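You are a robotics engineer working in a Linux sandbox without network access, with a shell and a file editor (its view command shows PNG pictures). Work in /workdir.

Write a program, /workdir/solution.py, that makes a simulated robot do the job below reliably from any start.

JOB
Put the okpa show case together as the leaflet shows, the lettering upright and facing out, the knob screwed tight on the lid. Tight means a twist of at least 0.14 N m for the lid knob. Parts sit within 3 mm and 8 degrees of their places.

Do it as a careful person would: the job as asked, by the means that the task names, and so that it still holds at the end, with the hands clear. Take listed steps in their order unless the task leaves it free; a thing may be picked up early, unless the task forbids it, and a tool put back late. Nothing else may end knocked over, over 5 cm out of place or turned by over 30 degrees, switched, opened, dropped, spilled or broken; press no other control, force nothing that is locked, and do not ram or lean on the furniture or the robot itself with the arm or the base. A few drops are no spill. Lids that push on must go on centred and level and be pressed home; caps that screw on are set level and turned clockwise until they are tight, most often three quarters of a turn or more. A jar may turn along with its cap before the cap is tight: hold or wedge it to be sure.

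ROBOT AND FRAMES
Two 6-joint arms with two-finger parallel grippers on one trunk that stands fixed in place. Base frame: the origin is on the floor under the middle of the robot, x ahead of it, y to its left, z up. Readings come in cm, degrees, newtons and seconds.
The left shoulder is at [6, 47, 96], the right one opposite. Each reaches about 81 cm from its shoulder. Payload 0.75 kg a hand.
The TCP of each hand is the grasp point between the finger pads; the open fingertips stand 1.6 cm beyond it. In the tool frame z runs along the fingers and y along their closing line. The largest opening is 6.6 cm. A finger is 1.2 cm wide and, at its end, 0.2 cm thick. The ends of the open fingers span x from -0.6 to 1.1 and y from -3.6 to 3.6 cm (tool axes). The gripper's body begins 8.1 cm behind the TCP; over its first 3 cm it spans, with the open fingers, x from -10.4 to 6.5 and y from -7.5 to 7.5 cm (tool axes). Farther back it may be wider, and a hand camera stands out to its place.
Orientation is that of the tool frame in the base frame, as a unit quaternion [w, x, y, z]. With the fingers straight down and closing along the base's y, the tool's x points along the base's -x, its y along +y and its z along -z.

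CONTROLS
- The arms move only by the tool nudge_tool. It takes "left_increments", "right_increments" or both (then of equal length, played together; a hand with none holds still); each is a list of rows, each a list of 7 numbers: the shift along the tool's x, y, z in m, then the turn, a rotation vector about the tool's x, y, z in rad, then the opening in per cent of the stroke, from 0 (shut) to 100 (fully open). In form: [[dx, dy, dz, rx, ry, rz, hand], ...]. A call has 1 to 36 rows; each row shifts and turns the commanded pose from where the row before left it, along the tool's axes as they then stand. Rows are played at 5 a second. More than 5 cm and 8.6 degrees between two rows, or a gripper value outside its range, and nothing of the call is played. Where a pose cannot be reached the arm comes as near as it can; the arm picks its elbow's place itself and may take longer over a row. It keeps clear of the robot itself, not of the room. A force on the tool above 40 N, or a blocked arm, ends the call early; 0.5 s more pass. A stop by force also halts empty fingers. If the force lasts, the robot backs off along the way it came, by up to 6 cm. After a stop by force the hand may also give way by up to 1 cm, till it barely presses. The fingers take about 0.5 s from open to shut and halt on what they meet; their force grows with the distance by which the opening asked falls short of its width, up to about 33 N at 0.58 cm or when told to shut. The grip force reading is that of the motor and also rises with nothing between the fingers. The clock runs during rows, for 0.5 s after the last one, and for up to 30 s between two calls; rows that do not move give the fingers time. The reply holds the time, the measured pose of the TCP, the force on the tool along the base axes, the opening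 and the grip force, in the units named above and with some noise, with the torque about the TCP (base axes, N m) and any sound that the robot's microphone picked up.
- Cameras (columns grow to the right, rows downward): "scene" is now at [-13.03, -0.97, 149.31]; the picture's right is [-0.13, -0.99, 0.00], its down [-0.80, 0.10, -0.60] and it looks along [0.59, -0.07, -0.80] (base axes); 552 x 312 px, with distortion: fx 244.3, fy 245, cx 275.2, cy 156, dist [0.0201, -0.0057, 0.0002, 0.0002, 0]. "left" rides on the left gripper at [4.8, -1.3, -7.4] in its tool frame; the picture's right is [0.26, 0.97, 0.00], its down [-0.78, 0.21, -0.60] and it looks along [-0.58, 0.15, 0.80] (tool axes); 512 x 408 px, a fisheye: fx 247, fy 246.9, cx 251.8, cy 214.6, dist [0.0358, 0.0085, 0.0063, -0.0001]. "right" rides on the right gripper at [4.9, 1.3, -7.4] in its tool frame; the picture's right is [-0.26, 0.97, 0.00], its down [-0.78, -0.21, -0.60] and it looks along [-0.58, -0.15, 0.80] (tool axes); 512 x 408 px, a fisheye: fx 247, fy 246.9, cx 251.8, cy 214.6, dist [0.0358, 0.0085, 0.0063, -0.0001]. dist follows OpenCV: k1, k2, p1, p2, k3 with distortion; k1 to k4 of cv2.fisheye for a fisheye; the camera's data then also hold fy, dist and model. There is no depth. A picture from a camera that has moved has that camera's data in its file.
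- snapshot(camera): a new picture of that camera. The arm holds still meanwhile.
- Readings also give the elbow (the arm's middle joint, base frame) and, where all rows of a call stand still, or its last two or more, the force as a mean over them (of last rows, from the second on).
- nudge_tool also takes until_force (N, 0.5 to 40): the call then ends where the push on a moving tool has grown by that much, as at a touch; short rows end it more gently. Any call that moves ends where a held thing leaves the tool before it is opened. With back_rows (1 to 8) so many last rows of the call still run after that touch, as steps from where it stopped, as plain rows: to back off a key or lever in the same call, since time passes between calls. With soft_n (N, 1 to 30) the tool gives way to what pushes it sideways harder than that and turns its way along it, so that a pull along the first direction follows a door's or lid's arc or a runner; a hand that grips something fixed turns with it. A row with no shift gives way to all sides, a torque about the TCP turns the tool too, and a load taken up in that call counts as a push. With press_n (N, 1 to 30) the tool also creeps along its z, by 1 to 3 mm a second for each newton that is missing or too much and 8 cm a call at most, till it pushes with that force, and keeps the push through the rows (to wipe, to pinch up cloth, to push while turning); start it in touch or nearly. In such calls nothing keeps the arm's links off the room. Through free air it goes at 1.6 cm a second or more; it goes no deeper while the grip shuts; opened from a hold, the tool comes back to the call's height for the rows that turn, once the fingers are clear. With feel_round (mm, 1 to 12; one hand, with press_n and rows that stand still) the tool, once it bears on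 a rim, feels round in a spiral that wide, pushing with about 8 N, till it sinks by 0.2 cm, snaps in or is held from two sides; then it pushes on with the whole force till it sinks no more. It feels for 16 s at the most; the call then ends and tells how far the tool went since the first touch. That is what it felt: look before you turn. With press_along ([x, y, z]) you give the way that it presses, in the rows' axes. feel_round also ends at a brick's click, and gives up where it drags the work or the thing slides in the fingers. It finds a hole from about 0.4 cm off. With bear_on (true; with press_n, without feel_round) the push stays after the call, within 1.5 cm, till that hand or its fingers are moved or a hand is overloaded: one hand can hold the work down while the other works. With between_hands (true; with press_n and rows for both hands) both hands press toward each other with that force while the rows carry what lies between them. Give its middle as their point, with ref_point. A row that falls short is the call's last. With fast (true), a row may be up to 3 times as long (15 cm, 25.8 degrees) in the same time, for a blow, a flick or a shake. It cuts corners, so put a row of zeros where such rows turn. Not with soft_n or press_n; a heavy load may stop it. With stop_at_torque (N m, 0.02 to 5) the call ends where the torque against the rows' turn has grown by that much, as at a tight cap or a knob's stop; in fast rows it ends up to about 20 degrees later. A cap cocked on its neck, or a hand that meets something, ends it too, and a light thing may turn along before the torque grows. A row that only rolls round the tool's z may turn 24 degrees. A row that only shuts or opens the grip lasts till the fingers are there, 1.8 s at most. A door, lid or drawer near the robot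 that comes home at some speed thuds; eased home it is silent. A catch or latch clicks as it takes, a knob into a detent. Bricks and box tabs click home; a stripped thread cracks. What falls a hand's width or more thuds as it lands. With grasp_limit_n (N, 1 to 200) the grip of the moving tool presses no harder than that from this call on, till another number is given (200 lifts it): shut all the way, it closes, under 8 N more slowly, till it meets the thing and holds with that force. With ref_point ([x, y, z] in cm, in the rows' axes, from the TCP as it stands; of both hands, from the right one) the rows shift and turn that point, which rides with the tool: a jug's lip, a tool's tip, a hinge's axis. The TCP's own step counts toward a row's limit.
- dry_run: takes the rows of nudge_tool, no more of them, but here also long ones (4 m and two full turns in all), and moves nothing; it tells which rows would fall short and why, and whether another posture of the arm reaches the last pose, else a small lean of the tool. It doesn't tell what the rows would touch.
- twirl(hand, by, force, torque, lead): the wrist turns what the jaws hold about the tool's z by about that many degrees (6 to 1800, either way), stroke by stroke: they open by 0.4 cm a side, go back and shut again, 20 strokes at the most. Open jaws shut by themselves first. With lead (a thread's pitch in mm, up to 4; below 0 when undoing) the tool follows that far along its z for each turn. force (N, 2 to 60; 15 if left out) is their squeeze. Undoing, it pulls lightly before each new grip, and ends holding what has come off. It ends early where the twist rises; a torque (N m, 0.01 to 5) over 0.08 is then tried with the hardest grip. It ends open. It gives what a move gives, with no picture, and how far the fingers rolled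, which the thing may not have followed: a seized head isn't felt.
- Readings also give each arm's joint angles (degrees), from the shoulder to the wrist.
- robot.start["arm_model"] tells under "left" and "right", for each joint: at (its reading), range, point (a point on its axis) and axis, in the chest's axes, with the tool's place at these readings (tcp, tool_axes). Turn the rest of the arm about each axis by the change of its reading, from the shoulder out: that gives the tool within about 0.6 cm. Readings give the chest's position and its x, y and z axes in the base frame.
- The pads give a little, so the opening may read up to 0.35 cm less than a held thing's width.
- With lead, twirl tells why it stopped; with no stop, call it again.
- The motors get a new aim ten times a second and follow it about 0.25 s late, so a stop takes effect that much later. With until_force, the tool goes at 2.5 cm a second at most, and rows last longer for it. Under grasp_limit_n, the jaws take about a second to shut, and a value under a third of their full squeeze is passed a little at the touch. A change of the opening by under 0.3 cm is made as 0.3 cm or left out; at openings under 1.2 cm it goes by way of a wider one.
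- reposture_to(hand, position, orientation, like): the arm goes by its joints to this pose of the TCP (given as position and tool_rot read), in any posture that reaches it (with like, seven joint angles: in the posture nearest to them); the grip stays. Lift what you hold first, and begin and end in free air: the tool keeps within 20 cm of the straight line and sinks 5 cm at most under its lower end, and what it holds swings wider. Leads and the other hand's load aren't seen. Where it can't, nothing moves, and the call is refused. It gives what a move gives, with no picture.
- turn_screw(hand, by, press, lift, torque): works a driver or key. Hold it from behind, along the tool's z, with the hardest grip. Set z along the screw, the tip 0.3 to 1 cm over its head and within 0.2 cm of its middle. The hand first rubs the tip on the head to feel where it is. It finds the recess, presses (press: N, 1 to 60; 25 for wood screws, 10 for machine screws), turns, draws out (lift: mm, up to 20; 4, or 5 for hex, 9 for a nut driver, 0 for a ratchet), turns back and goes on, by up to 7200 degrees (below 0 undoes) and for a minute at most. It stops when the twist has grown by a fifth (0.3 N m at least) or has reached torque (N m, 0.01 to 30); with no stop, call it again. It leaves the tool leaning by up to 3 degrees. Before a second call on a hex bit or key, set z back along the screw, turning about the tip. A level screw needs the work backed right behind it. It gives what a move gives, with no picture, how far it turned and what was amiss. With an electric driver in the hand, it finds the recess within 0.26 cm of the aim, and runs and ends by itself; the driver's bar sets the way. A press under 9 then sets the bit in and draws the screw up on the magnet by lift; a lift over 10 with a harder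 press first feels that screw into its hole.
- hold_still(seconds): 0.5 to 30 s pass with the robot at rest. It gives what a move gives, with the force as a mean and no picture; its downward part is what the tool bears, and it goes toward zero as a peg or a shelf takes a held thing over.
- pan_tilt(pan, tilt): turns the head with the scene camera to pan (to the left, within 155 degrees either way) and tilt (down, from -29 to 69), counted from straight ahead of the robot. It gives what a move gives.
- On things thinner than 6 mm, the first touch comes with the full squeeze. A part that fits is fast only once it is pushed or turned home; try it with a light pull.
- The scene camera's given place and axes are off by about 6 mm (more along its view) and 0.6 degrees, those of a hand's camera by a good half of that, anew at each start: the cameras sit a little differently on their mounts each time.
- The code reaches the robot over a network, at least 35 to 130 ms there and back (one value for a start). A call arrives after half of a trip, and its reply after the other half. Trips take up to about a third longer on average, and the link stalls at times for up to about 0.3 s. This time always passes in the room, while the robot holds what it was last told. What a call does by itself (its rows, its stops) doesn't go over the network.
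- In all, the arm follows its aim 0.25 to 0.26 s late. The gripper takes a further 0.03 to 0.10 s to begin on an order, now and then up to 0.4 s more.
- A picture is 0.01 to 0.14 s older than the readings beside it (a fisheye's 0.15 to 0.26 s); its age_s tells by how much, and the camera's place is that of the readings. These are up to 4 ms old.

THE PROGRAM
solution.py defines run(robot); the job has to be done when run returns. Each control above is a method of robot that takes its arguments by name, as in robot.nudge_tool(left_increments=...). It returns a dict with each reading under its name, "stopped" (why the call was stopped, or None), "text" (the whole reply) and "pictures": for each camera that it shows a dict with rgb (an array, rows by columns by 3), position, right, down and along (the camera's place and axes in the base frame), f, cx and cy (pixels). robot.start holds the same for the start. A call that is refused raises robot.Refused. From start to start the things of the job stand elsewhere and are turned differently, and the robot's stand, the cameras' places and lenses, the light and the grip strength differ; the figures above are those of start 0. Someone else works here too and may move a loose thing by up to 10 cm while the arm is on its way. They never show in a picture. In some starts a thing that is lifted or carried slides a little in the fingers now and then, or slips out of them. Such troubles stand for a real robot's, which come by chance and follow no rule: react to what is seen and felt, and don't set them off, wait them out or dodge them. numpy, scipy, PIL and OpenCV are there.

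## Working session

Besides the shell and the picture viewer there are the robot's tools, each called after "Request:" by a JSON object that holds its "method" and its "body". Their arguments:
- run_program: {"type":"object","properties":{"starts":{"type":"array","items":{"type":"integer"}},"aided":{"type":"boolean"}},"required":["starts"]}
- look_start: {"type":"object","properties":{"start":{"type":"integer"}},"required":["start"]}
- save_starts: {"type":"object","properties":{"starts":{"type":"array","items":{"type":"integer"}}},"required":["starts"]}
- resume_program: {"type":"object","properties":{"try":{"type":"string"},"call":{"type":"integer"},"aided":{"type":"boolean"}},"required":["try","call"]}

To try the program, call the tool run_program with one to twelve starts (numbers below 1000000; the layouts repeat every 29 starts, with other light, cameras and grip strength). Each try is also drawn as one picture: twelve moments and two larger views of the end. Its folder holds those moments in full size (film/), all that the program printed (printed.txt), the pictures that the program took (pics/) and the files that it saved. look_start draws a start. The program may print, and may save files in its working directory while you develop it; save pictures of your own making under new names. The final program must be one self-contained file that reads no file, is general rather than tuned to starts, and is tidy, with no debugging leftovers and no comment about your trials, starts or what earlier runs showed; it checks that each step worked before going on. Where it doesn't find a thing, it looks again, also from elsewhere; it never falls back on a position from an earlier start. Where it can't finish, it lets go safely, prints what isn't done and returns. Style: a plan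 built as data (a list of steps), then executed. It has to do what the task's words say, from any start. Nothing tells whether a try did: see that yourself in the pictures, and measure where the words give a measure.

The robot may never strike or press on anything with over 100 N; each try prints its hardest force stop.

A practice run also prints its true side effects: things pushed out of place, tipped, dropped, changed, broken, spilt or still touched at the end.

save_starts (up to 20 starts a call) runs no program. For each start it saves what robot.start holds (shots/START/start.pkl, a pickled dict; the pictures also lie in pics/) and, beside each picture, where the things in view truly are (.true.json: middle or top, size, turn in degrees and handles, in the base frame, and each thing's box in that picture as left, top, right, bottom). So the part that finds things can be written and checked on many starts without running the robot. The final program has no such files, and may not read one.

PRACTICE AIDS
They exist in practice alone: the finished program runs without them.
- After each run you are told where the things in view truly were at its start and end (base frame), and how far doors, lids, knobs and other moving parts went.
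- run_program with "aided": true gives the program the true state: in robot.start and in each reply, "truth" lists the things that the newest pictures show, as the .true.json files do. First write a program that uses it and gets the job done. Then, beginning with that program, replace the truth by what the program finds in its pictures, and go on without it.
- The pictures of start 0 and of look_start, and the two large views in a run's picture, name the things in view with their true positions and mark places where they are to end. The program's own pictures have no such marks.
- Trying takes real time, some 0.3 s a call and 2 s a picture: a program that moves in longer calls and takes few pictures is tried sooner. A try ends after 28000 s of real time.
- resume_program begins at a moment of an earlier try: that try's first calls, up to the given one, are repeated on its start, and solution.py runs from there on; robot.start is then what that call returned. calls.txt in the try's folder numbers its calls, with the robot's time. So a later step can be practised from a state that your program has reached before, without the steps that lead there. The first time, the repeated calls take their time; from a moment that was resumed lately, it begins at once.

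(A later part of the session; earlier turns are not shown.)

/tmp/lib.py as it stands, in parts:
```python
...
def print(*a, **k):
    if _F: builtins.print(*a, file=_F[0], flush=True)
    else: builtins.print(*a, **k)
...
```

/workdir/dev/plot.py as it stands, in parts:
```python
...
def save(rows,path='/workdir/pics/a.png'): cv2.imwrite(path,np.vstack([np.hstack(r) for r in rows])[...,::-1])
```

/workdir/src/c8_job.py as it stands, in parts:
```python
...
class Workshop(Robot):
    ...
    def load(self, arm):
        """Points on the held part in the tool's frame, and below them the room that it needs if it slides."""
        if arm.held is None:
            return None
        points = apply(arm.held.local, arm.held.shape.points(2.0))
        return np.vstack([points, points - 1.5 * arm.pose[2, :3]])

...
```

Request:
{"method": "run_program", "body": {"starts": [125,126,127,128,129,130,131,132,133,134,135,136]}}

```text
start 125: the program ran to its end; ended at 913 s after 529 calls; force stops 0; side effects: none; picture: runs/046_start125/film.png
truly, at the start (base frame, cm): show case plinth middle [46.5, 7.9, 75.3], turned 174.0 degrees; corner post middle [55.3, 50.0, 82.6], turned 90.0 degrees; corner post middle [55.3, 44.0, 82.6], turned -90.0 degrees; corner post middle [55.3, 38.0, 82.6], turned 180.0 degrees; corner post middle [55.3, 32.0, 82.6], turned 0.0 degrees; top frame middle [37.3, 39.6, 75.8], turned -90.0 degrees; lettered pane middle [46.8, -20.5, 81.2], turned -88.0 degrees; short pane middle [50.5, -20.4, 81.2], turned -88.0 degrees; short pane middle [54.2, -20.3, 81.2], turned -88.0 degrees; long plain pane middle [57.9, -20.2, 81.2], turned -88.0 degrees; show case lid middle [35.4, -20.9, 76.8], turned -88.0 degrees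; lid knob middle [50.8, 49.3, 76.1], turned 14.0 degrees; post board middle [42.8, 39.5, 75.3], turned -90.0 degrees; pane board middle [43.2, -20.7, 75.5], turned -88.0 degrees; show case leaflet middle [74.3, 21.7, 87.3], turned -92.0 degrees
truly, at the end (base frame, cm): show case plinth middle [38.3, 7.2, 75.3], turned -168.0 degrees; corner post middle [28.6, -3.0, 82.3], turned 11.0 degrees; corner post middle [25.4, 12.7, 82.3], turned -78.0 degrees; corner post middle [47.9, 17.3, 82.3], turned -169.0 degrees; top frame middle [38.2, 7.2, 90.2], turned 11.0 degrees; lettered pane middle [39.9, -0.6, 82.9], turned 11.0 degrees; short pane middle [27.0, 4.9, 82.9], turned -78.0 degrees; long plain pane middle [36.6, 15.1, 82.9], turned -169.0 degrees; show case lid middle [38.2, 7.2, 92.3], turned -169.0 degrees; lid knob middle [38.2, 7.2, 94.3], turned -81.0 degrees; post board middle [42.8, 39.5, 75.3], turned -90.0 degrees; pane board middle [43.2, -20.7, 75.5], turned -88.0 degrees
The show case is together.

start 126: the program ran to its end; ended at 912 s after 518 calls; force stops 0; side effects: none; picture: runs/046_start126/film.png
truly, at the start (base frame, cm): show case plinth middle [42.5, 1.2, 75.3], turned -169.0 degrees; corner post middle [55.9, 43.5, 82.6], turned 92.0 degrees; corner post middle [56.1, 37.5, 82.6], turned -88.0 degrees; corner post middle [56.3, 31.5, 82.6], turned -178.0 degrees; corner post middle [56.5, 25.5, 82.6], turned 2.0 degrees; top frame middle [38.3, 32.4, 75.8], turned -88.0 degrees; lettered pane middle [47.0, -29.1, 81.2], turned -83.0 degrees; short pane middle [50.7, -28.7, 81.2], turned -83.0 degrees; short pane middle [54.3, -28.2, 81.2], turned -83.0 degrees; long plain pane middle [58.0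, -27.8, 81.2], turned -83.0 degrees; show case lid middle [35.7, -30.4, 76.8], turned -83.0 degrees; lid knob middle [51.1, 40.1, 76.1], turned -96.0 degrees; pane board middle [43.4, -29.5, 75.5], turned -83.0 degrees
truly, at the end (base frame, cm): show case plinth middle [37.4, -4.2, 75.3], turned -174.0 degrees; corner post middle [25.2, 2.7, 82.3], turned -84.0 degrees; corner post middle [48.1, 4.9, 82.3], turned -175.0 degrees; corner post middle [26.7, -13.3, 82.3], turned 5.0 degrees; top frame middle [37.4, -4.2, 90.2], turned -175.0 degrees; lettered pane middle [38.1, -12.2, 82.9], turned 5.0 degrees; short pane middle [25.9, -5.3, 82.9], turned -84.0 degrees; long plain pane middle [36.6, 3.8, 82.9], turned -175.0 degrees; show case lid middle [37.3, -4.2, 92.3], turned -175.0 degrees; lid knob middle [37.3, -4.2, 94.3], turned 158.0 degrees; pane board middle [43.4, -29.5, 75.5], turned -83.0 degrees; post board middle [43.7, 32.6, 75.3], turned -88.0 degrees
The show case is together.

start 127: the program ran to its end; ended at 1046 s after 600 calls; force stops 0; side effects: none; picture: runs/046_start127/film.png
truly, at the start (base frame, cm): show case plinth middle [47.4, 4.0, 75.3], turned -89.0 degrees; corner post middle [58.5, 46.8, 82.6], turned 95.0 degrees; corner post middle [59.0, 40.8, 82.6], turned -85.0 degrees; corner post middle [59.5, 34.8, 82.6], turned -175.0 degrees; corner post middle [60.0, 28.8, 82.6], turned 5.0 degrees; top frame middle [41.4, 34.8, 75.8], turned -85.0 degrees; lettered pane middle [50.9, -26.2, 81.2], turned -90.0 degrees; short pane middle [54.6, -26.2, 81.2], turned -90.0 degrees; short pane middle [58.3, -26.2, 81.2], turned -90.0 degrees; long plain pane middle [62.0, -26.2, 81.2], turned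 -90.0 degrees; show case lid middle [39.5, -26.2, 76.8], turned -90.0 degrees; lid knob middle [41.4, 34.3, 76.1], turned 95.0 degrees; pane board middle [47.3, -26.2, 75.5], turned -90.0 degrees
truly, at the end (base frame, cm): show case plinth middle [38.9, 5.8, 75.3], turned -84.0 degrees; corner post middle [32.1, -6.4, 82.3], turned 5.0 degrees; corner post middle [29.8, 16.5, 82.3], turned -84.0 degrees; top frame middle [38.9, 5.9, 90.2], turned 96.0 degrees; lettered pane middle [30.9, 5.1, 82.9], turned -85.0 degrees; short pane middle [40.0, -5.6, 82.9], turned -174.0 degrees; show case lid middle [38.8, 6.0, 92.3], turned 96.0 degrees; lid knob middle [38.8, 6.0, 94.3], turned -165.0 degrees; post board middle [46.9, 35.2, 75.3], turned -85.0 degrees; pane board middle [47.3, -26.2, 75.5], turned -90.0 degrees
slide in the lettered pane, lettering outward: the lettered pane has shifted in the fingers
set the top frame on the posts: the arm stopped on its way: stopped in row 6 (left hand): the held thing left the tool; the commanded pose is now the measured one
lay the lid in the frame: the lid is not where it was
The show case is together.

start 128: the program ran to its end; ended at 945 s after 550 calls; force stops 0; side effects: none; picture: runs/046_start128/film.png
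truly, at the start (base frame, cm): show case plinth middle [41.9, -12.6, 75.3], turned -98.0 degrees; corner post middle [54.9, 30.6, 82.6], turned 92.0 degrees; corner post middle [55.0, 24.6, 82.6], turned -88.0 degrees; corner post middle [55.2, 18.6, 82.6], turned -178.0 degrees; corner post middle [55.4, 12.6, 82.6], turned 2.0 degrees; top frame middle [37.2, 19.6, 75.8], turned -88.0 degrees; lettered pane middle [46.0, -44.5, 81.2], turned -94.0 degrees; short pane middle [49.7, -44.7, 81.2], turned -94.0 degrees; short pane middle [53.4, -44.9, 81.2], turned -94.0 degrees; long plain pane middle [57.1, -45.2, 81.2], turned -94.0 degrees; show case lid middle [34.6, -43.8, 76.8], turned -94.0 degrees; lid knob middle [58.6, 6.6, 76.1], turned 2.0 degrees; pane board middle [42.4, -44.2, 75.5], turned -94.0 degrees; post board middle [42.7, 19.8, 75.3], turned -88.0 degrees; show case leaflet middle [74.2, -1.6, 87.3], turned -87.0 degrees
truly, at the end (base frame, cm): show case plinth middle [33.4, -9.3, 75.3], turned -90.0 degrees; corner post middle [25.3, -20.7, 82.3], turned -1.0 degrees; corner post middle [25.5, 2.3, 82.3], turned -91.0 degrees; corner post middle [41.3, -20.9, 82.3], turned 90.0 degrees; top frame middle [33.4, -9.2, 90.2], turned -91.0 degrees; lettered pane middle [25.4, -9.2, 82.9], turned -91.0 degrees; short pane middle [33.2, -20.8, 82.9], turned -1.0 degrees; show case lid middle [33.5, -9.1, 92.3], turned 89.0 degrees; lid knob middle [33.5, -9.1, 94.3], turned -17.0 degrees; pane board middle [42.4, -44.2, 75.5], turned -94.0 degrees; post board middle [42.7, 19.8, 75.3], turned -88.0 degrees; yellow t-shirt middle [60.0, 49.4, 77.5], its own corners (two of the hem, then the upper outer ends) [[59.5, 41.3, 74.2], [57.7,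 48.9, 74.1], [69.8, 51.0, 74.1], [52.7, 43.3, 74.3]], the middle of its top edge [65.3, 58.6, 74.2], 17% lying open
lay the lid in the frame: the lid is not where it was
The show case is together.

start 129: the program ran to its end; ended at 908 s after 518 calls; force stops 0; side effects: none; picture: runs/046_start129/film.png
truly, at the start (base frame, cm): show case plinth middle [47.4, 4.2, 75.3], turned 81.0 degrees; corner post middle [54.3, 46.0, 82.6], turned 90.0 degrees; corner post middle [54.4, 40.0, 82.6], turned -90.0 degrees; corner post middle [54.4, 34.0, 82.6], turned -180.0 degrees; corner post middle [54.4, 28.0, 82.6], turned 0.0 degrees; top frame middle [36.4, 35.4, 75.8], turned -90.0 degrees; lettered pane middle [46.7, -30.8, 81.2], turned -96.0 degrees; short pane middle [50.4, -31.2, 81.2], turned -96.0 degrees; short pane middle [54.1, -31.6, 81.2], turned -96.0 degrees; long plain pane middle [57.7, -31.9, 81.2], turned -96.0 degrees; show case lid middle [35.3, -29.7, 76.8], turned -96.0 degrees; lid knob middle [36.4, 34.9, 76.1], turned 90.0 degrees; pane board middle [43.1, -30.5, 75.5], turned -96.0 degrees; post board middle [41.9, 35.4, 75.3], turned -90.0 degrees; show case leaflet middle [77.0, 11.0, 87.3], turned -88.0 degrees
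truly, at the end (base frame, cm): show case plinth middle [33.4, 4.5, 75.3], turned 90.0 degrees; corner post middle [25.3, 16.0, 82.3], turned -90.0 degrees; corner post middle [25.4, -7.1, 82.3], turned 0.0 degrees; top frame middle [33.4, 4.5, 90.2], turned 90.0 degrees; lettered pane middle [25.3, 4.5, 82.9], turned -90.0 degrees; short pane middle [33.5, -7.0, 82.9], turned 0.0 degrees; show case lid middle [33.5, 4.5, 92.3], turned -90.0 degrees; lid knob middle [33.5, 4.5, 94.3], turned -173.0 degrees; post board middle [41.9, 35.4, 75.3], turned -90.0 degrees; pane board middle [43.1, -30.5, 75.5], turned -96.0 degrees
The show case is together.

start 130: the program ran to its end; ended at 899 s after 526 calls; force stops 0; side effects: none; picture: runs/046_start130/film.png
truly, at the start (base frame, cm): show case plinth middle [44.7, 8.1, 75.3], turned 0.0 degrees; corner post middle [60.6, 45.2, 82.6], turned 89.0 degrees; corner post middle [60.4, 39.2, 82.6], turned -91.0 degrees; corner post middle [60.3, 33.2, 82.6], turned 179.0 degrees; corner post middle [60.2, 27.2, 82.6], turned -1.0 degrees; top frame middle [42.3, 35.1, 75.8], turned -91.0 degrees; lettered pane middle [51.2, -23.7, 81.2], turned -84.0 degrees; short pane middle [54.9, -23.3, 81.2], turned -84.0 degrees; short pane middle [58.6, -23.0, 81.2], turned -84.0 degrees; long plain pane middle [62.3, -22.6, 81.2], turned -84.0 degrees; show case lid middle [38.3, -27.2, 76.8], turned 81.0 degrees; lid knob middle [55.1, 30.2, 76.1], turned -90.0 degrees; pane board middle [47.6, -24.0, 75.5], turned -84.0 degrees; post board middle [47.8, 35.0, 75.3], turned -91.0 degrees
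truly, at the end (base frame, cm): show case plinth middle [41.4, 9.4, 75.3], turned 2.0 degrees; corner post middle [30.2, 1.0, 82.3], turned 2.0 degrees; corner post middle [29.6, 17.0, 82.3], turned -88.0 degrees; top frame middle [41.4, 9.3, 90.2], turned 2.0 degrees; lettered pane middle [41.7, 1.4, 82.9], turned 2.0 degrees; short pane middle [29.9, 9.1, 82.9], turned -88.0 degrees; long plain pane middle [41.2, 17.4, 82.9], turned 2.0 degrees; show case lid middle [41.5, 9.3, 92.3], turned -178.0 degrees; lid knob middle [41.5, 9.3, 94.3], turned 162.0 degrees; post board middle [47.8, 35.0, 75.3], turned -91.0 degrees; pane board middle [47.4, -24.1, 75.5], turned -85.0 degrees
The show case is together.

start 131: the program ran to its end; ended at 946 s after 538 calls; force stops 0; side effects: none; picture: runs/046_start131/film.png
truly, at the start (base frame, cm): show case plinth middle [40.3, -6.7, 75.3], turned -16.0 degrees; corner post middle [55.9, 36.3, 82.6], turned 88.0 degrees; corner post middle [55.7, 30.3, 82.6], turned -92.0 degrees; corner post middle [55.5, 24.3, 82.6], turned 178.0 degrees; corner post middle [55.4, 18.3, 82.6], turned -2.0 degrees; top frame middle [37.6, 26.4, 75.8], turned -92.0 degrees; lettered pane middle [46.7, -38.3, 81.2], turned -91.0 degrees; short pane middle [50.4, -38.4, 81.2], turned -91.0 degrees; short pane middle [54.1, -38.4, 81.2], turned -91.0 degrees; long plain pane middle [57.8, -38.5, 81.2], turned -91.0 degrees; show case lid middle [35.3, -38.1, 76.8], turned -91.0 degrees; lid knob middle [55.4, 10.8, 75.8], turned -89.0 degrees; pane board middle [43.1, -38.2, 75.5], turned -91.0 degrees; yellow t-shirt middle [60.0, 54.4, 77.5], its own corners (two of the hem, then the upper outer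 ends) [[59.5, 46.3, 74.2], [57.7, 53.9, 74.1], [69.8, 56.0, 74.1], [52.7, 48.3, 74.3]], the middle of its top edge [65.3, 63.6, 74.2], 17% lying open
truly, at the end (base frame, cm): show case plinth middle [36.9, -7.0, 75.3], turned -2.0 degrees; corner post middle [25.1, -14.5, 82.3], turned -2.0 degrees; corner post middle [48.8, 0.5, 82.4], turned 178.0 degrees; corner post middle [25.8, 1.5, 82.3], turned -92.0 degrees; top frame middle [36.9, -7.0, 90.2], turned -3.0 degrees; lettered pane middle [36.6, -15.0, 82.9], turned -3.0 degrees; short pane middle [25.4, -6.5, 82.9], turned -93.0 degrees; long plain pane middle [37.3, 1.0, 82.9], turned 177.0 degrees; show case lid middle [37.0, -7.0, 92.3], turned 177.0 degrees; lid knob middle [37.0, -7.0, 94.3], turned -127.0 degrees; pane board middle [43.1, -38.2, 75.5], turned -91.0 degrees; post board middle [43.1, 26.2, 75.3], turned -92.0 degrees; yellow t-shirt middle [60.0, 54.4, 77.5], its own corners (two of the hem, then the upper outer ends) [[59.5, 46.3, 74.2], [57.7, 53.9, 74.1], [69.8, 56.0, 74.1], [52.7, 48.3, 74.3]], the middle of its top edge [65.3, 63.6, 74.2], 17% lying open
The show case is together.

start 132: the program ran to its end; ended at 950 s after 532 calls; force stops 0; side effects: none; picture: runs/046_start132/film.png
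truly, at the start (base frame, cm): show case plinth middle [40.5, 2.4, 75.3], turned 14.0 degrees; corner post middle [55.3, 45.9, 82.6], turned 92.0 degrees; corner post middle [55.5, 39.9, 82.6], turned -88.0 degrees; corner post middle [55.8, 33.9, 82.6], turned -178.0 degrees; corner post middle [56.0, 27.9, 82.6], turned 2.0 degrees; top frame middle [37.7, 34.7, 75.8], turned -88.0 degrees; lettered pane middle [46.1, -25.5, 81.2], turned -90.0 degrees; short pane middle [49.8, -25.5, 81.2], turned -90.0 degrees; short pane middle [53.5, -25.5, 81.2], turned -90.0 degrees; long plain pane middle [57.2, -25.5, 81.2], turned -90.0 degrees; show case lid middle [34.7, -25.5, 76.8], turned -90.0 degrees; lid knob middle [56.4, 22.0, 76.1], turned 31.0 degrees; yellow t-shirt middle [60.0, 64.4, 77.5], its own corners (two of the hem, then the upper outer ends) [[59.5, 56.3, 74.2], [57.7, 63.9, 74.1], [69.8, 66.0, 74.1], [52.7, 58.3, 74.3]], the middle of its top edge [65.3, 73.6, 74.2], 17% lying open; pane board middle [42.5, -25.5, 75.5], turned -90.0 degrees
truly, at the end (base frame, cm): show case plinth middle [38.5, 5.8, 75.3], turned 14.0 degrees; corner post middle [29.2, -4.7, 82.3], turned 13.0 degrees; corner post middle [25.4, 10.9, 82.3], turned -76.0 degrees; top frame middle [38.5, 5.8, 90.2], turned 13.0 degrees; lettered pane middle [40.4, -2.0, 82.9], turned 14.0 degrees; short pane middle [27.3, 3.1, 82.9], turned -76.0 degrees; long plain pane middle [36.6, 13.6, 82.9], turned -167.0 degrees; show case lid middle [38.5, 5.8, 92.3], turned -167.0 degrees; lid knob middle [38.5, 5.8, 94.3], turned 42.0 degrees; post board middle [43.2, 34.9, 75.3], turned -88.0 degrees; pane board middle [42.5, -25.5, 75.5], turned -90.0 degrees
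stand post 3 in the plinth: the post has shifted in the fingers
The show case is together.

start 133: the program ran to its end; ended at 955 s after 522 calls; force stops 0; side effects: none; picture: runs/046_start133/film.png
truly, at the start (base frame, cm): show case plinth middle [46.4, 4.5, 75.3], turned 19.0 degrees; corner post middle [62.3, 48.2, 82.6], turned 88.0 degrees; corner post middle [62.1, 42.2, 82.6], turned -92.0 degrees; corner post middle [61.9, 36.2, 82.6], turned 178.0 degrees; corner post middle [61.7, 30.2, 82.6], turned -2.0 degrees; top frame middle [44.0, 38.4, 75.8], turned -92.0 degrees; lettered pane middle [51.0, -27.7, 81.2], turned -84.0 degrees; short pane middle [54.7, -27.3, 81.2], turned -84.0 degrees; short pane middle [58.4, -26.9, 81.2], turned -84.0 degrees; long plain pane middle [62.0, -26.5, 81.2], turned -84.0 degrees; show case lid middle [39.7, -28.9, 76.8], turned -84.0 degrees; lid knob middle [60.6, 22.7, 75.7], turned 147.0 degrees; pane board middle [47.4, -28.1, 75.5], turned -84.0 degrees; yellow t-shirt middle [65.0, 64.4, 77.5], its own corners (two of the hem, then the upper outer ends) [[64.5, 56.3, 74.2], [62.7, 63.9, 74.1], [74.8, 66.0, 74.1], [57.7, 58.3, 74.3]], the middle of its top edge [70.3, 73.6, 74.2], 17% lying open
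truly, at the end (base frame, cm): show case plinth middle [43.0, 9.3, 75.3], turned 13.0 degrees; corner post middle [33.5, -1.0, 82.3], turned 13.0 degrees; corner post middle [30.0, 14.7, 82.3], turned -77.0 degrees; top frame middle [43.0, 9.4, 90.2], turned 12.0 degrees; lettered pane middle [44.7, 1.5, 82.9], turned 12.0 degrees; short pane middle [31.8, 6.9, 82.9], turned -78.0 degrees; long plain pane middle [41.2, 17.2, 82.9], turned 12.0 degrees; show case lid middle [43.0, 9.4, 92.3], turned -167.0 degrees; lid knob middle [43.0, 9.4, 94.3], turned 106.0 degrees; pane board middle [47.4, -28.1, 75.5], turned -84.0 degrees; post board middle [49.5, 38.2, 75.3], turned -92.0 degrees
The show case is together.

start 134: the program ran to its end; ended at 924 s after 505 calls; force stops 0; side effects: none; picture: runs/046_start134/film.png
truly, at the start (base frame, cm): show case plinth middle [49.2, -6.7, 75.3], turned -177.0 degrees; corner post middle [60.5, 32.4, 82.6], turned 89.0 degrees; corner post middle [60.4, 26.4, 82.6], turned -91.0 degrees; corner post middle [60.4, 20.4, 82.6], turned 179.0 degrees; corner post middle [60.3, 14.4, 82.6], turned -1.0 degrees; top frame middle [42.4, 22.1, 75.8], turned -91.0 degrees; lettered pane middle [51.3, -38.8, 81.2], turned -100.0 degrees; short pane middle [54.9, -39.4, 81.2], turned -100.0 degrees; short pane middle [58.6, -40.1, 81.2], turned -100.0 degrees; long plain pane middle [62.2, -40.7, 81.2], turned -100.0 degrees; show case lid middle [38.9, -37.9, 76.8], turned 77.0 degrees; lid knob middle [55.0, 11.7, 76.1], turned 82.0 degrees; pane board middle [47.8, -38.2, 75.5], turned -100.0 degrees; yellow t-shirt middle [65.0, 49.4, 77.5], its own corners (two of the hem, then the upper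 outer ends) [[64.5, 41.3, 74.2], [62.7, 48.9, 74.1], [74.8, 51.0, 74.1], [57.7, 43.3, 74.3]], the middle of its top edge [70.3, 58.6, 74.2], 17% lying open
truly, at the end (base frame, cm): show case plinth middle [41.6, -8.5, 75.3], turned -179.0 degrees; corner post middle [30.2, -16.6, 82.3], turned 1.0 degrees; corner post middle [53.0, -0.3, 82.3], turned -180.0 degrees; corner post middle [53.2, -16.3, 82.3], turned 91.0 degrees; corner post middle [30.0, -0.6, 82.3], turned -89.0 degrees; top frame middle [41.6, -8.5, 90.2], turned -179.0 degrees; lettered pane middle [41.6, -16.5, 82.9], turned 1.0 degrees; short pane middle [30.1, -8.6, 82.9], turned -89.0 degrees; long plain pane middle [41.5, -0.4, 82.9], turned -179.0 degrees; show case lid middle [41.5, -8.5, 92.3], turned 1.0 degrees; lid knob middle [41.5, -8.5, 94.3], turned 3.0 degrees; pane board middle [47.8, -38.2, 75.5], turned -100.0 degrees; post board middle [47.9, 22.0, 75.3], turned -91.0 degrees
stand post 2 in the plinth: the post has shifted in the fingers
The show case is together.

start 135: the program ran to its end; ended at 1025 s after 576 calls; force stops 0; side effects: none; picture: runs/046_start135/film.png
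truly, at the start (base frame, cm): show case plinth middle [45.2, 0.1, 75.3], turned 170.0 degrees; corner post middle [61.5, 44.7, 82.6], turned 88.0 degrees; corner post middle [61.3, 38.7, 82.6], turned -92.0 degrees; corner post middle [61.1, 32.7, 82.6], turned 178.0 degrees; corner post middle [60.9, 26.7, 82.6], turned -2.0 degrees; top frame middle [43.2, 34.7, 75.8], turned -92.0 degrees; lettered pane middle [51.4, -29.7, 81.2], turned -91.0 degrees; short pane middle [55.1, -29.7, 81.2], turned -91.0 degrees; short pane middle [58.8, -29.8, 81.2], turned -91.0 degrees; long plain pane middle [62.5, -29.8, 81.2], turned -91.0 degrees; show case lid middle [40.4, -26.9, 76.8], turned 82.0 degrees; lid knob middle [55.2, 21.4, 76.1], turned 178.0 degrees; pane board middle [47.8, -29.7, 75.5], turned -91.0 degrees; post board middle [48.7, 34.6, 75.3], turned -92.0 degrees
truly, at the end (base frame, cm): show case plinth middle [41.2, 7.7, 75.3], turned 176.0 degrees; corner post middle [53.3, 14.9, 82.3], turned 175.0 degrees; corner post middle [29.2, 0.5, 82.3], turned -5.0 degrees; corner post middle [30.3, 16.4, 82.3], turned -94.0 degrees; top frame middle [41.3, 7.6, 90.2], turned -4.0 degrees; lettered pane middle [40.7, -0.3, 82.9], turned -4.0 degrees; short pane middle [29.8, 8.5, 82.9], turned -94.0 degrees; long plain pane middle [41.8, 15.7, 82.9], turned -4.0 degrees; show case lid middle [41.3, 7.7, 92.3], turned 176.0 degrees; lid knob middle [41.3, 7.7, 94.3], turned -154.0 degrees; post board middle [48.7, 34.6, 75.3], turned -92.0 degrees; pane board middle [47.8, -29.7, 75.5], turned -91.0 degrees
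slide in the lettered pane, lettering outward: the lettered pane is wedged between the posts
set the knob on the stud: the arm stopped on its way: stopped in row 10 (left hand): the held thing left the tool; the commanded pose is now the measured one
The show case is together.

start 136: the program ran to its end; ended at 950 s after 542 calls; force stops 0; side effects: none; picture: runs/046_start136/film.png
truly, at the start (base frame, cm): show case plinth middle [44.6, 1.2, 75.3], turned 22.0 degrees; corner post middle [58.3, 42.6, 82.6], turned 93.0 degrees; corner post middle [58.6, 36.6, 82.6], turned -87.0 degrees; corner post middle [58.9, 30.6, 82.6], turned -177.0 degrees; corner post middle [59.1, 24.6, 82.6], turned 3.0 degrees; top frame middle [40.8, 31.3, 75.8], turned -87.0 degrees; lettered pane middle [50.8, -29.9, 81.2], turned -88.0 degrees; short pane middle [54.5, -29.8, 81.2], turned -88.0 degrees; short pane middle [58.2, -29.6, 81.2], turned -88.0 degrees; long plain pane middle [61.9, -29.5, 81.2], turned -88.0 degrees; show case lid middle [38.5, -26.9, 76.8], turned 101.0 degrees; lid knob middle [40.8, 30.8, 76.1], turned 93.0 degrees; pane board middle [47.2, -30.0, 75.5], turned -88.0 degrees; post board middle [46.3, 31.5, 75.3], turned -87.0 degrees
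truly, at the end (base frame, cm): show case plinth middle [40.6, 5.5, 75.3], turned 4.0 degrees; corner post middle [51.4, 14.4, 82.3], turned -176.0 degrees; corner post middle [29.7, -3.4, 82.3], turned 4.0 degrees; corner post middle [28.5, 12.6, 82.3], turned -85.0 degrees; top frame middle [40.6, 5.5, 90.2], turned 4.0 degrees; lettered pane middle [41.2, -2.5, 82.9], turned 4.0 degrees; short pane middle [29.0, 4.7, 82.9], turned -86.0 degrees; show case lid middle [40.6, 5.5, 92.3], turned -176.0 degrees; lid knob middle [40.6, 5.5, 94.3], turned 100.0 degrees; post board middle [46.3, 31.5, 75.3], turned -87.0 degrees; pane board middle [47.2, -30.0, 75.5], turned -88.0 degrees
set the knob on the stud: the knob has shifted in the fingers
The show case is together.
```

```bash
cd /workdir && cat dev/verify.py | head -60; ls runs/046_start125; python3 dev/verify.py 046 2>&1 | tail -30; tail -45 runs/046_start125/calls.txt | cut -c1-260
```

```text
"""verify.py RUN: last true place of each part, in the plinth's frame, after the frame went on"""
import sys,glob,pickle,numpy as np,re
for d in sorted(glob.glob(f'/workdir/runs/{int(sys.argv[1]):03d}_*')):
    log=pickle.load(open(d+'/log.pkl','rb'))['log'];txt=open(d+'/dev.txt').read()
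    m=re.search(r'DONE (\d+) slide in the lettered',txt)
    if not m: print(d[-8:],'unfinished');continue
    out={}
    for n,k,o in log[int(m[1])-6:]:
        T=[t for t in o.get('truth') or [] if 'size' in t];P=[t for t in T if 'plinth' in t['name']]
        if not P: continue
        a=np.radians(P[0]['yaw']);R=np.array([[np.cos(a),np.sin(a)],[-np.sin(a),np.cos(a)]])
        for t in T:
            if not re.search('post$|pane$|frame|lid',t['name']): continue
            p=R@(np.array(t['centre'][:2])-P[0]['centre'][:2]);s=np.round(p/[11.5,8])
            if re.search('frame|lid',t['name']): s*=0
            if np.abs(s).max()>1: continue
            z={'post':82.3,'pane':82.9,'frame':90.2,'lid':92.3,'knob':94.3}[t['name'].split()[-1]]
            y=(t['yaw']-P[0]['yaw'])
            if 'lettered' in t['name']: y=(y-(0 if s[1]<0 else 180)+180)%360-180
            elif 'post' in t['name']: y=(y-{(-1,-1):0,(1,-1):90,(1,1):180,(-1,1):270}.get(tuple(s),0)+180)%360-180
            else: y=(y+45)%90-45 if 'knob' not in t['name'] else 0
            out[t['name'].split()[-1],*s]=(np.linalg.norm(p-s*[11.5,8]),abs(t['centre'][2]-z),abs(y),t['tilt'])
    print(d[-8:],len(out),np.max(list(out.values()),0).round(2),re.findall(r'twist (\S+)',txt)[-1:],txt.strip().split('\n')[-1][:30])
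calls.txt
film
film.png
pics
printed.txt
solution.py
Traceback (most recent call last):
  File "/workdir/dev/verify.py", line 4, in <module>
    log=pickle.load(open(d+'/log.pkl','rb'))['log'];txt=open(d+'/dev.txt').read()
                    ~~~~^^^^^^^^^^^^^^^^^^^
FileNotFoundError: [Errno 2] No such file or directory: '/workdir/runs/046_start125/log.pkl'
485 832.6 s nudge_tool
486 835.0 s nudge_tool
487 836.0 s nudge_tool
488 842.5 s nudge_tool
489 843.9 s nudge_tool
490 847.5 s nudge_tool
491 847.5 s snapshot
492 848.8 s nudge_tool
493 851.2 s nudge_tool
494 852.2 s nudge_tool
495 858.8 s nudge_tool
496 860.3 s nudge_tool
497 863.9 s nudge_tool
498 864.0 s snapshot
499 865.2 s nudge_tool
500 867.6 s nudge_tool
501 868.5 s nudge_tool
502 870.6 s nudge_tool
503 871.8 s nudge_tool
504 873.2 s nudge_tool
505 873.2 s snapshot
506 874.5 s nudge_tool
507 875.5 s nudge_tool
508 876.7 s nudge_tool
509 877.6 s nudge_tool
510 879.2 s nudge_tool
511 880.8 s nudge_tool
512 882.4 s nudge_tool
513 883.9 s nudge_tool
514 885.5 s nudge_tool
515 887.1 s nudge_tool
516 888.6 s nudge_tool
517 890.2 s nudge_tool
518 891.8 s nudge_tool
519 893.4 s nudge_tool
520 894.9 s nudge_tool
521 896.5 s nudge_tool
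522 898.5 s nudge_tool
523 900.9 s nudge_tool
524 900.9 s snapshot
525 901.2 s snapshot
526 906.9 s nudge_tool
527 907.0 s snapshot
528 909.0 s hold_still
529 912.8 s nudge_tool
```

View /workdir/runs/046_start127/film.png

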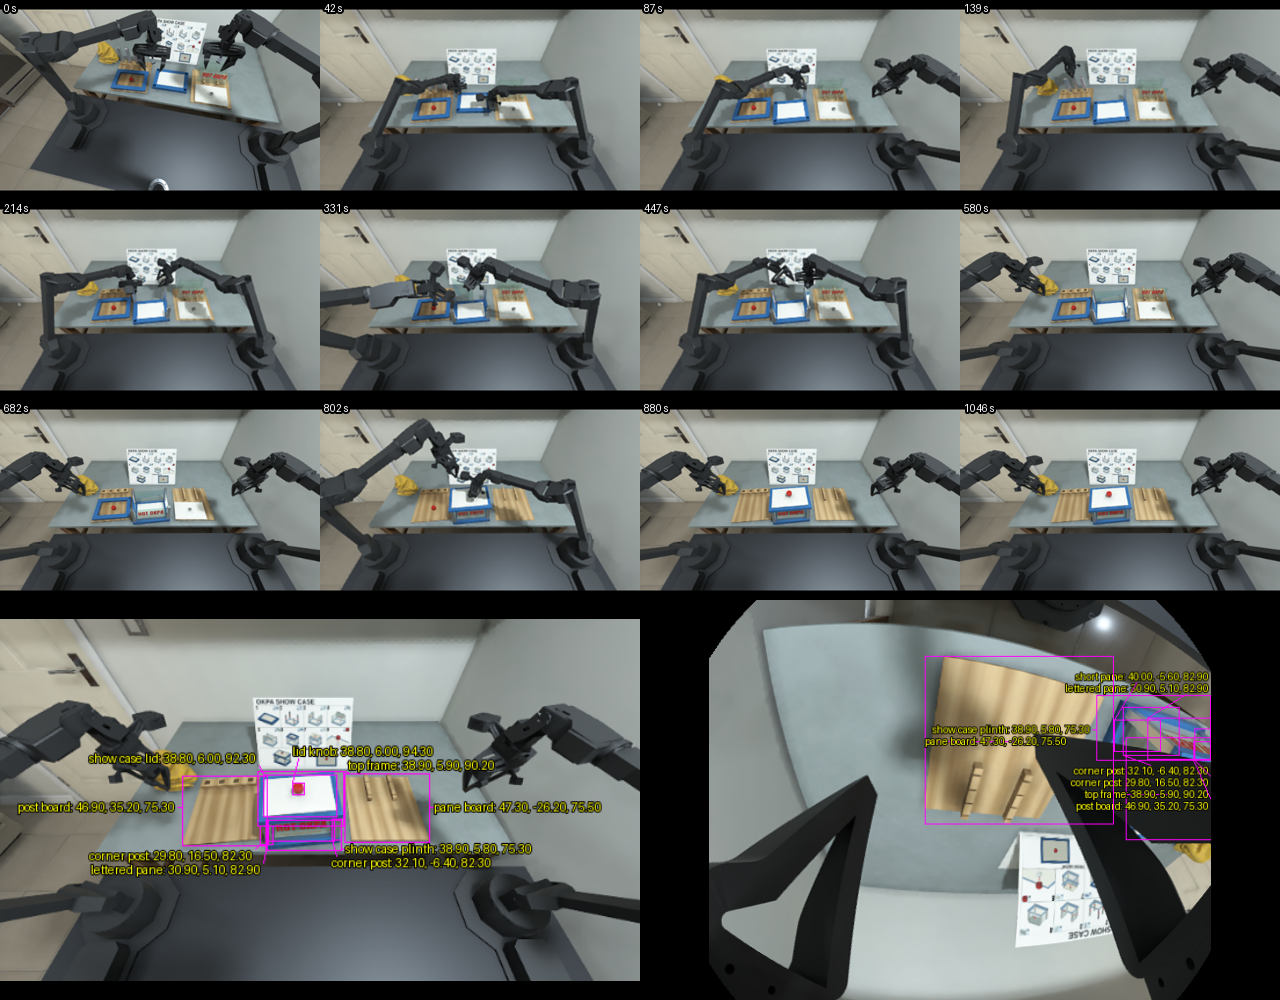

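```bash
cd /workdir && export OMP_NUM_THREADS=1 && diff <(sed -n '/def clasp/,/def socket_grips/p' src_v9/c9_skills.py) <(sed -n '/def clasp/,/def socket_grips/p' src/c9_skills.py) && echo "tightening code identical to batch 043"
cat > dev/twist.py <<'E'
import glob,pickle,numpy as np
from scipy.spatial.transform import Rotation as R
for d in sorted(glob.glob('/workdir/runs/043_*')):
    log=pickle.load(open(d+'/log.pkl','rb'))['log']
    rows=[]
    for n,k,o in log[-70:]:
        if n!='nudge_tool': continue
        for s in ('left','right'):
            inc=k.get(s+'_increments')
            if inc and inc[0][6]==0 and np.abs(np.array(inc)[:,:5]).max()<1e-5 and abs(np.array(inc)[:,5].sum())>1e-3:
                w,*v=o[s+'_tool_rot'];z=R.from_quat([*v,w]).as_matrix()[:,2]
                rows.append((round(float(np.degrees(np.array(inc)[:,5].sum())),1),round(float(-z@o[s+'_ft_torque']),2)))
    print(d[-8:],[t for a,t in rows if a>10],'|',[t for a,t in rows if 0<a<10])
E
python3 dev/twist.py; ls runs/046_start125/pics | tail -8; cat dev/ms.py
```

```text
tightening code identical to batch 043
start113 [0.08, 0.03, 0.05, 0.08, 0.05, -0.23] | [-0.02, 0.23, 0.23, 0.23, 0.28, 0.24, 0.3, 0.31, 0.27, 0.29, 0.33, 0.28, 0.47]
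start114 [0.09, 0.12, 0.1, 0.08, 0.05, -0.29] | [0.1, 0.2, 0.22, 0.27, 0.33, 0.35, 0.52]
start115 [0.05, 0.08, 0.09, -0.16] | [0.21, 0.23, 0.26, 0.28, 0.27, 0.28, 0.27, 0.34, 0.3, 0.28, 0.38, 0.36, 0.32, 0.33, 0.29, 0.31, 0.25, 0.28, 0.23, 0.09, 0.16, 0.16, 0.09, 0.1, 0.26, 0.39, 0.42]
start116 [0.08, 0.06, 0.08, 0.01, 0.06, -0.09] | [0.22, 0.28, 0.27, 0.26, 0.2, 0.3, 0.29, 0.27, 0.31, 0.6]
start117 [0.05, 0.06, 0.11, 0.12, 0.06, -0.2] | [0.21, 0.17, 0.25, 0.25, 0.24, 0.3, 0.31, 0.3, 0.3, 0.27, 0.28, 0.51]
start118 [] | []
start119 [0.08, 0.07, 0.04, 0.09, 0.09, -0.24] | [0.02, 0.2, 0.25, 0.25, 0.25, 0.26, 0.25, 0.29, 0.28, 0.29, 0.44]
start120 [0.12, 0.07, 0.02, 0.08, -0.18] | [0.22, 0.19, 0.19, 0.23, 0.17, 0.24, 0.28, 0.29, 0.27, 0.26, 0.19, 0.07, 0.11, 0.14, 0.23, 0.33, 0.26, 0.29, 0.3, 0.31, 0.29, 0.41]
start121 [0.09, 0.02, 0.06, 0.06, 0.05, -0.08] | [0.26, 0.22, 0.29, 0.23, 0.31, 0.26, 0.32, 0.27, 0.41]
start122 [0.04, 0.09, 0.09, 0.07, 0.05, -0.15] | [0.2, 0.24, 0.25, 0.27, 0.31, 0.31, 0.31, 0.29, 0.55]
start123 [0.1, 0.06, 0.12, 0.11, 0.07, -0.22] | [0.19, 0.22, 0.22, 0.24, 0.29, 0.27, 0.31, 0.32, 0.27, 0.32, 0.4]
start124 [0.12, 0.08, 0.01, 0.09, 0.08, -0.1] | [0.23, 0.26, 0.25, 0.3, 0.26, 0.33, 0.3, 0.46]
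552_left.json
552_left.png
572_left.json
572_left.png
573_right.json
573_right.png
575_left.json
575_left.png
import sys,numpy as np,cv2
from PIL import Image
run,cols,sc=sys.argv[1],int(sys.argv[2]),float(sys.argv[3]);ims=[]
import glob
for n in sys.argv[4:]:
    f=glob.glob(f'{run}/pics/{int(n):03d}_*.png')[0];im=np.array(Image.open(f).convert('RGB'))
    im=cv2.resize(im,(int(512*sc),int(408*sc)),interpolation=cv2.INTER_AREA if sc<1 else cv2.INTER_CUBIC);cv2.putText(im,f.split('/')[-1][:-4],(4,16),0,.5,(255,255,0),1);ims.append(im)
while len(ims)%cols: ims.append(ims[0]*0)
Image.fromarray(np.vstack([np.hstack(ims[i:i+cols]) for i in range(0,len(ims),cols)])).save('/workdir/pics/a.png')
```

```bash
cd /workdir && python3 - <<'E'
import glob,numpy as np,cv2
from PIL import Image
ims=[]
for d in sorted(glob.glob('runs/046_*')):
    fs=sorted(glob.glob(d+'/film/*'))
    if not ims: print([f.split('/')[-1] for f in fs])
    f=[f for f in fs if f.endswith('.png') or f.endswith('.jpg')][-1]
    im=np.array(Image.open(f).convert('RGB'));h,w=im.shape[:2]
    if not ims: print(im.shape,f)
    im=cv2.resize(im[int(h*.25):int(h*.72),int(w*.25):int(w*.75)],(480,254),interpolation=cv2.INTER_CUBIC)
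    cv2.putText(im,d[-3:],(4,18),0,.6,(255,255,0),2);ims.append(im)
Image.fromarray(np.vstack([np.hstack(ims[i:i+3]) for i in range(0,12,3)])).save('pics/ends.png')
ims=[]
for d in sorted(glob.glob('runs/046_*')):
    fs=sorted(glob.glob(d+'/pics/*_right.png'))
    im=np.array(Image.open(fs[-1]).convert('RGB'))
    fl=sorted(glob.glob(d+'/pics/*_left.png'))
    im2=np.array(Image.open(fl[-1]).convert('RGB'))
    im=cv2.resize(np.hstack([im2,im]),(640,255),interpolation=cv2.INTER_AREA)
    cv2.putText(im,d[-3:],(4,18),0,.6,(255,255,0),2);ims.append(im)
Image.fromarray(np.vstack([np.hstack(ims[i:i+2]) for i in range(0,12,2)])).save('pics/ends2.png')
E
```

```text
['00_0s.png', '01_31s.png', '02_90s.png', '03_128s.png', '04_190s.png', '05_260s.png', '06_388s.png', '07_503s.png', '08_603s.png', '09_662s.png', '10_792s.png', '11_913s.png']
(400, 640, 3) runs/046_start125/film/11_913s.png
```

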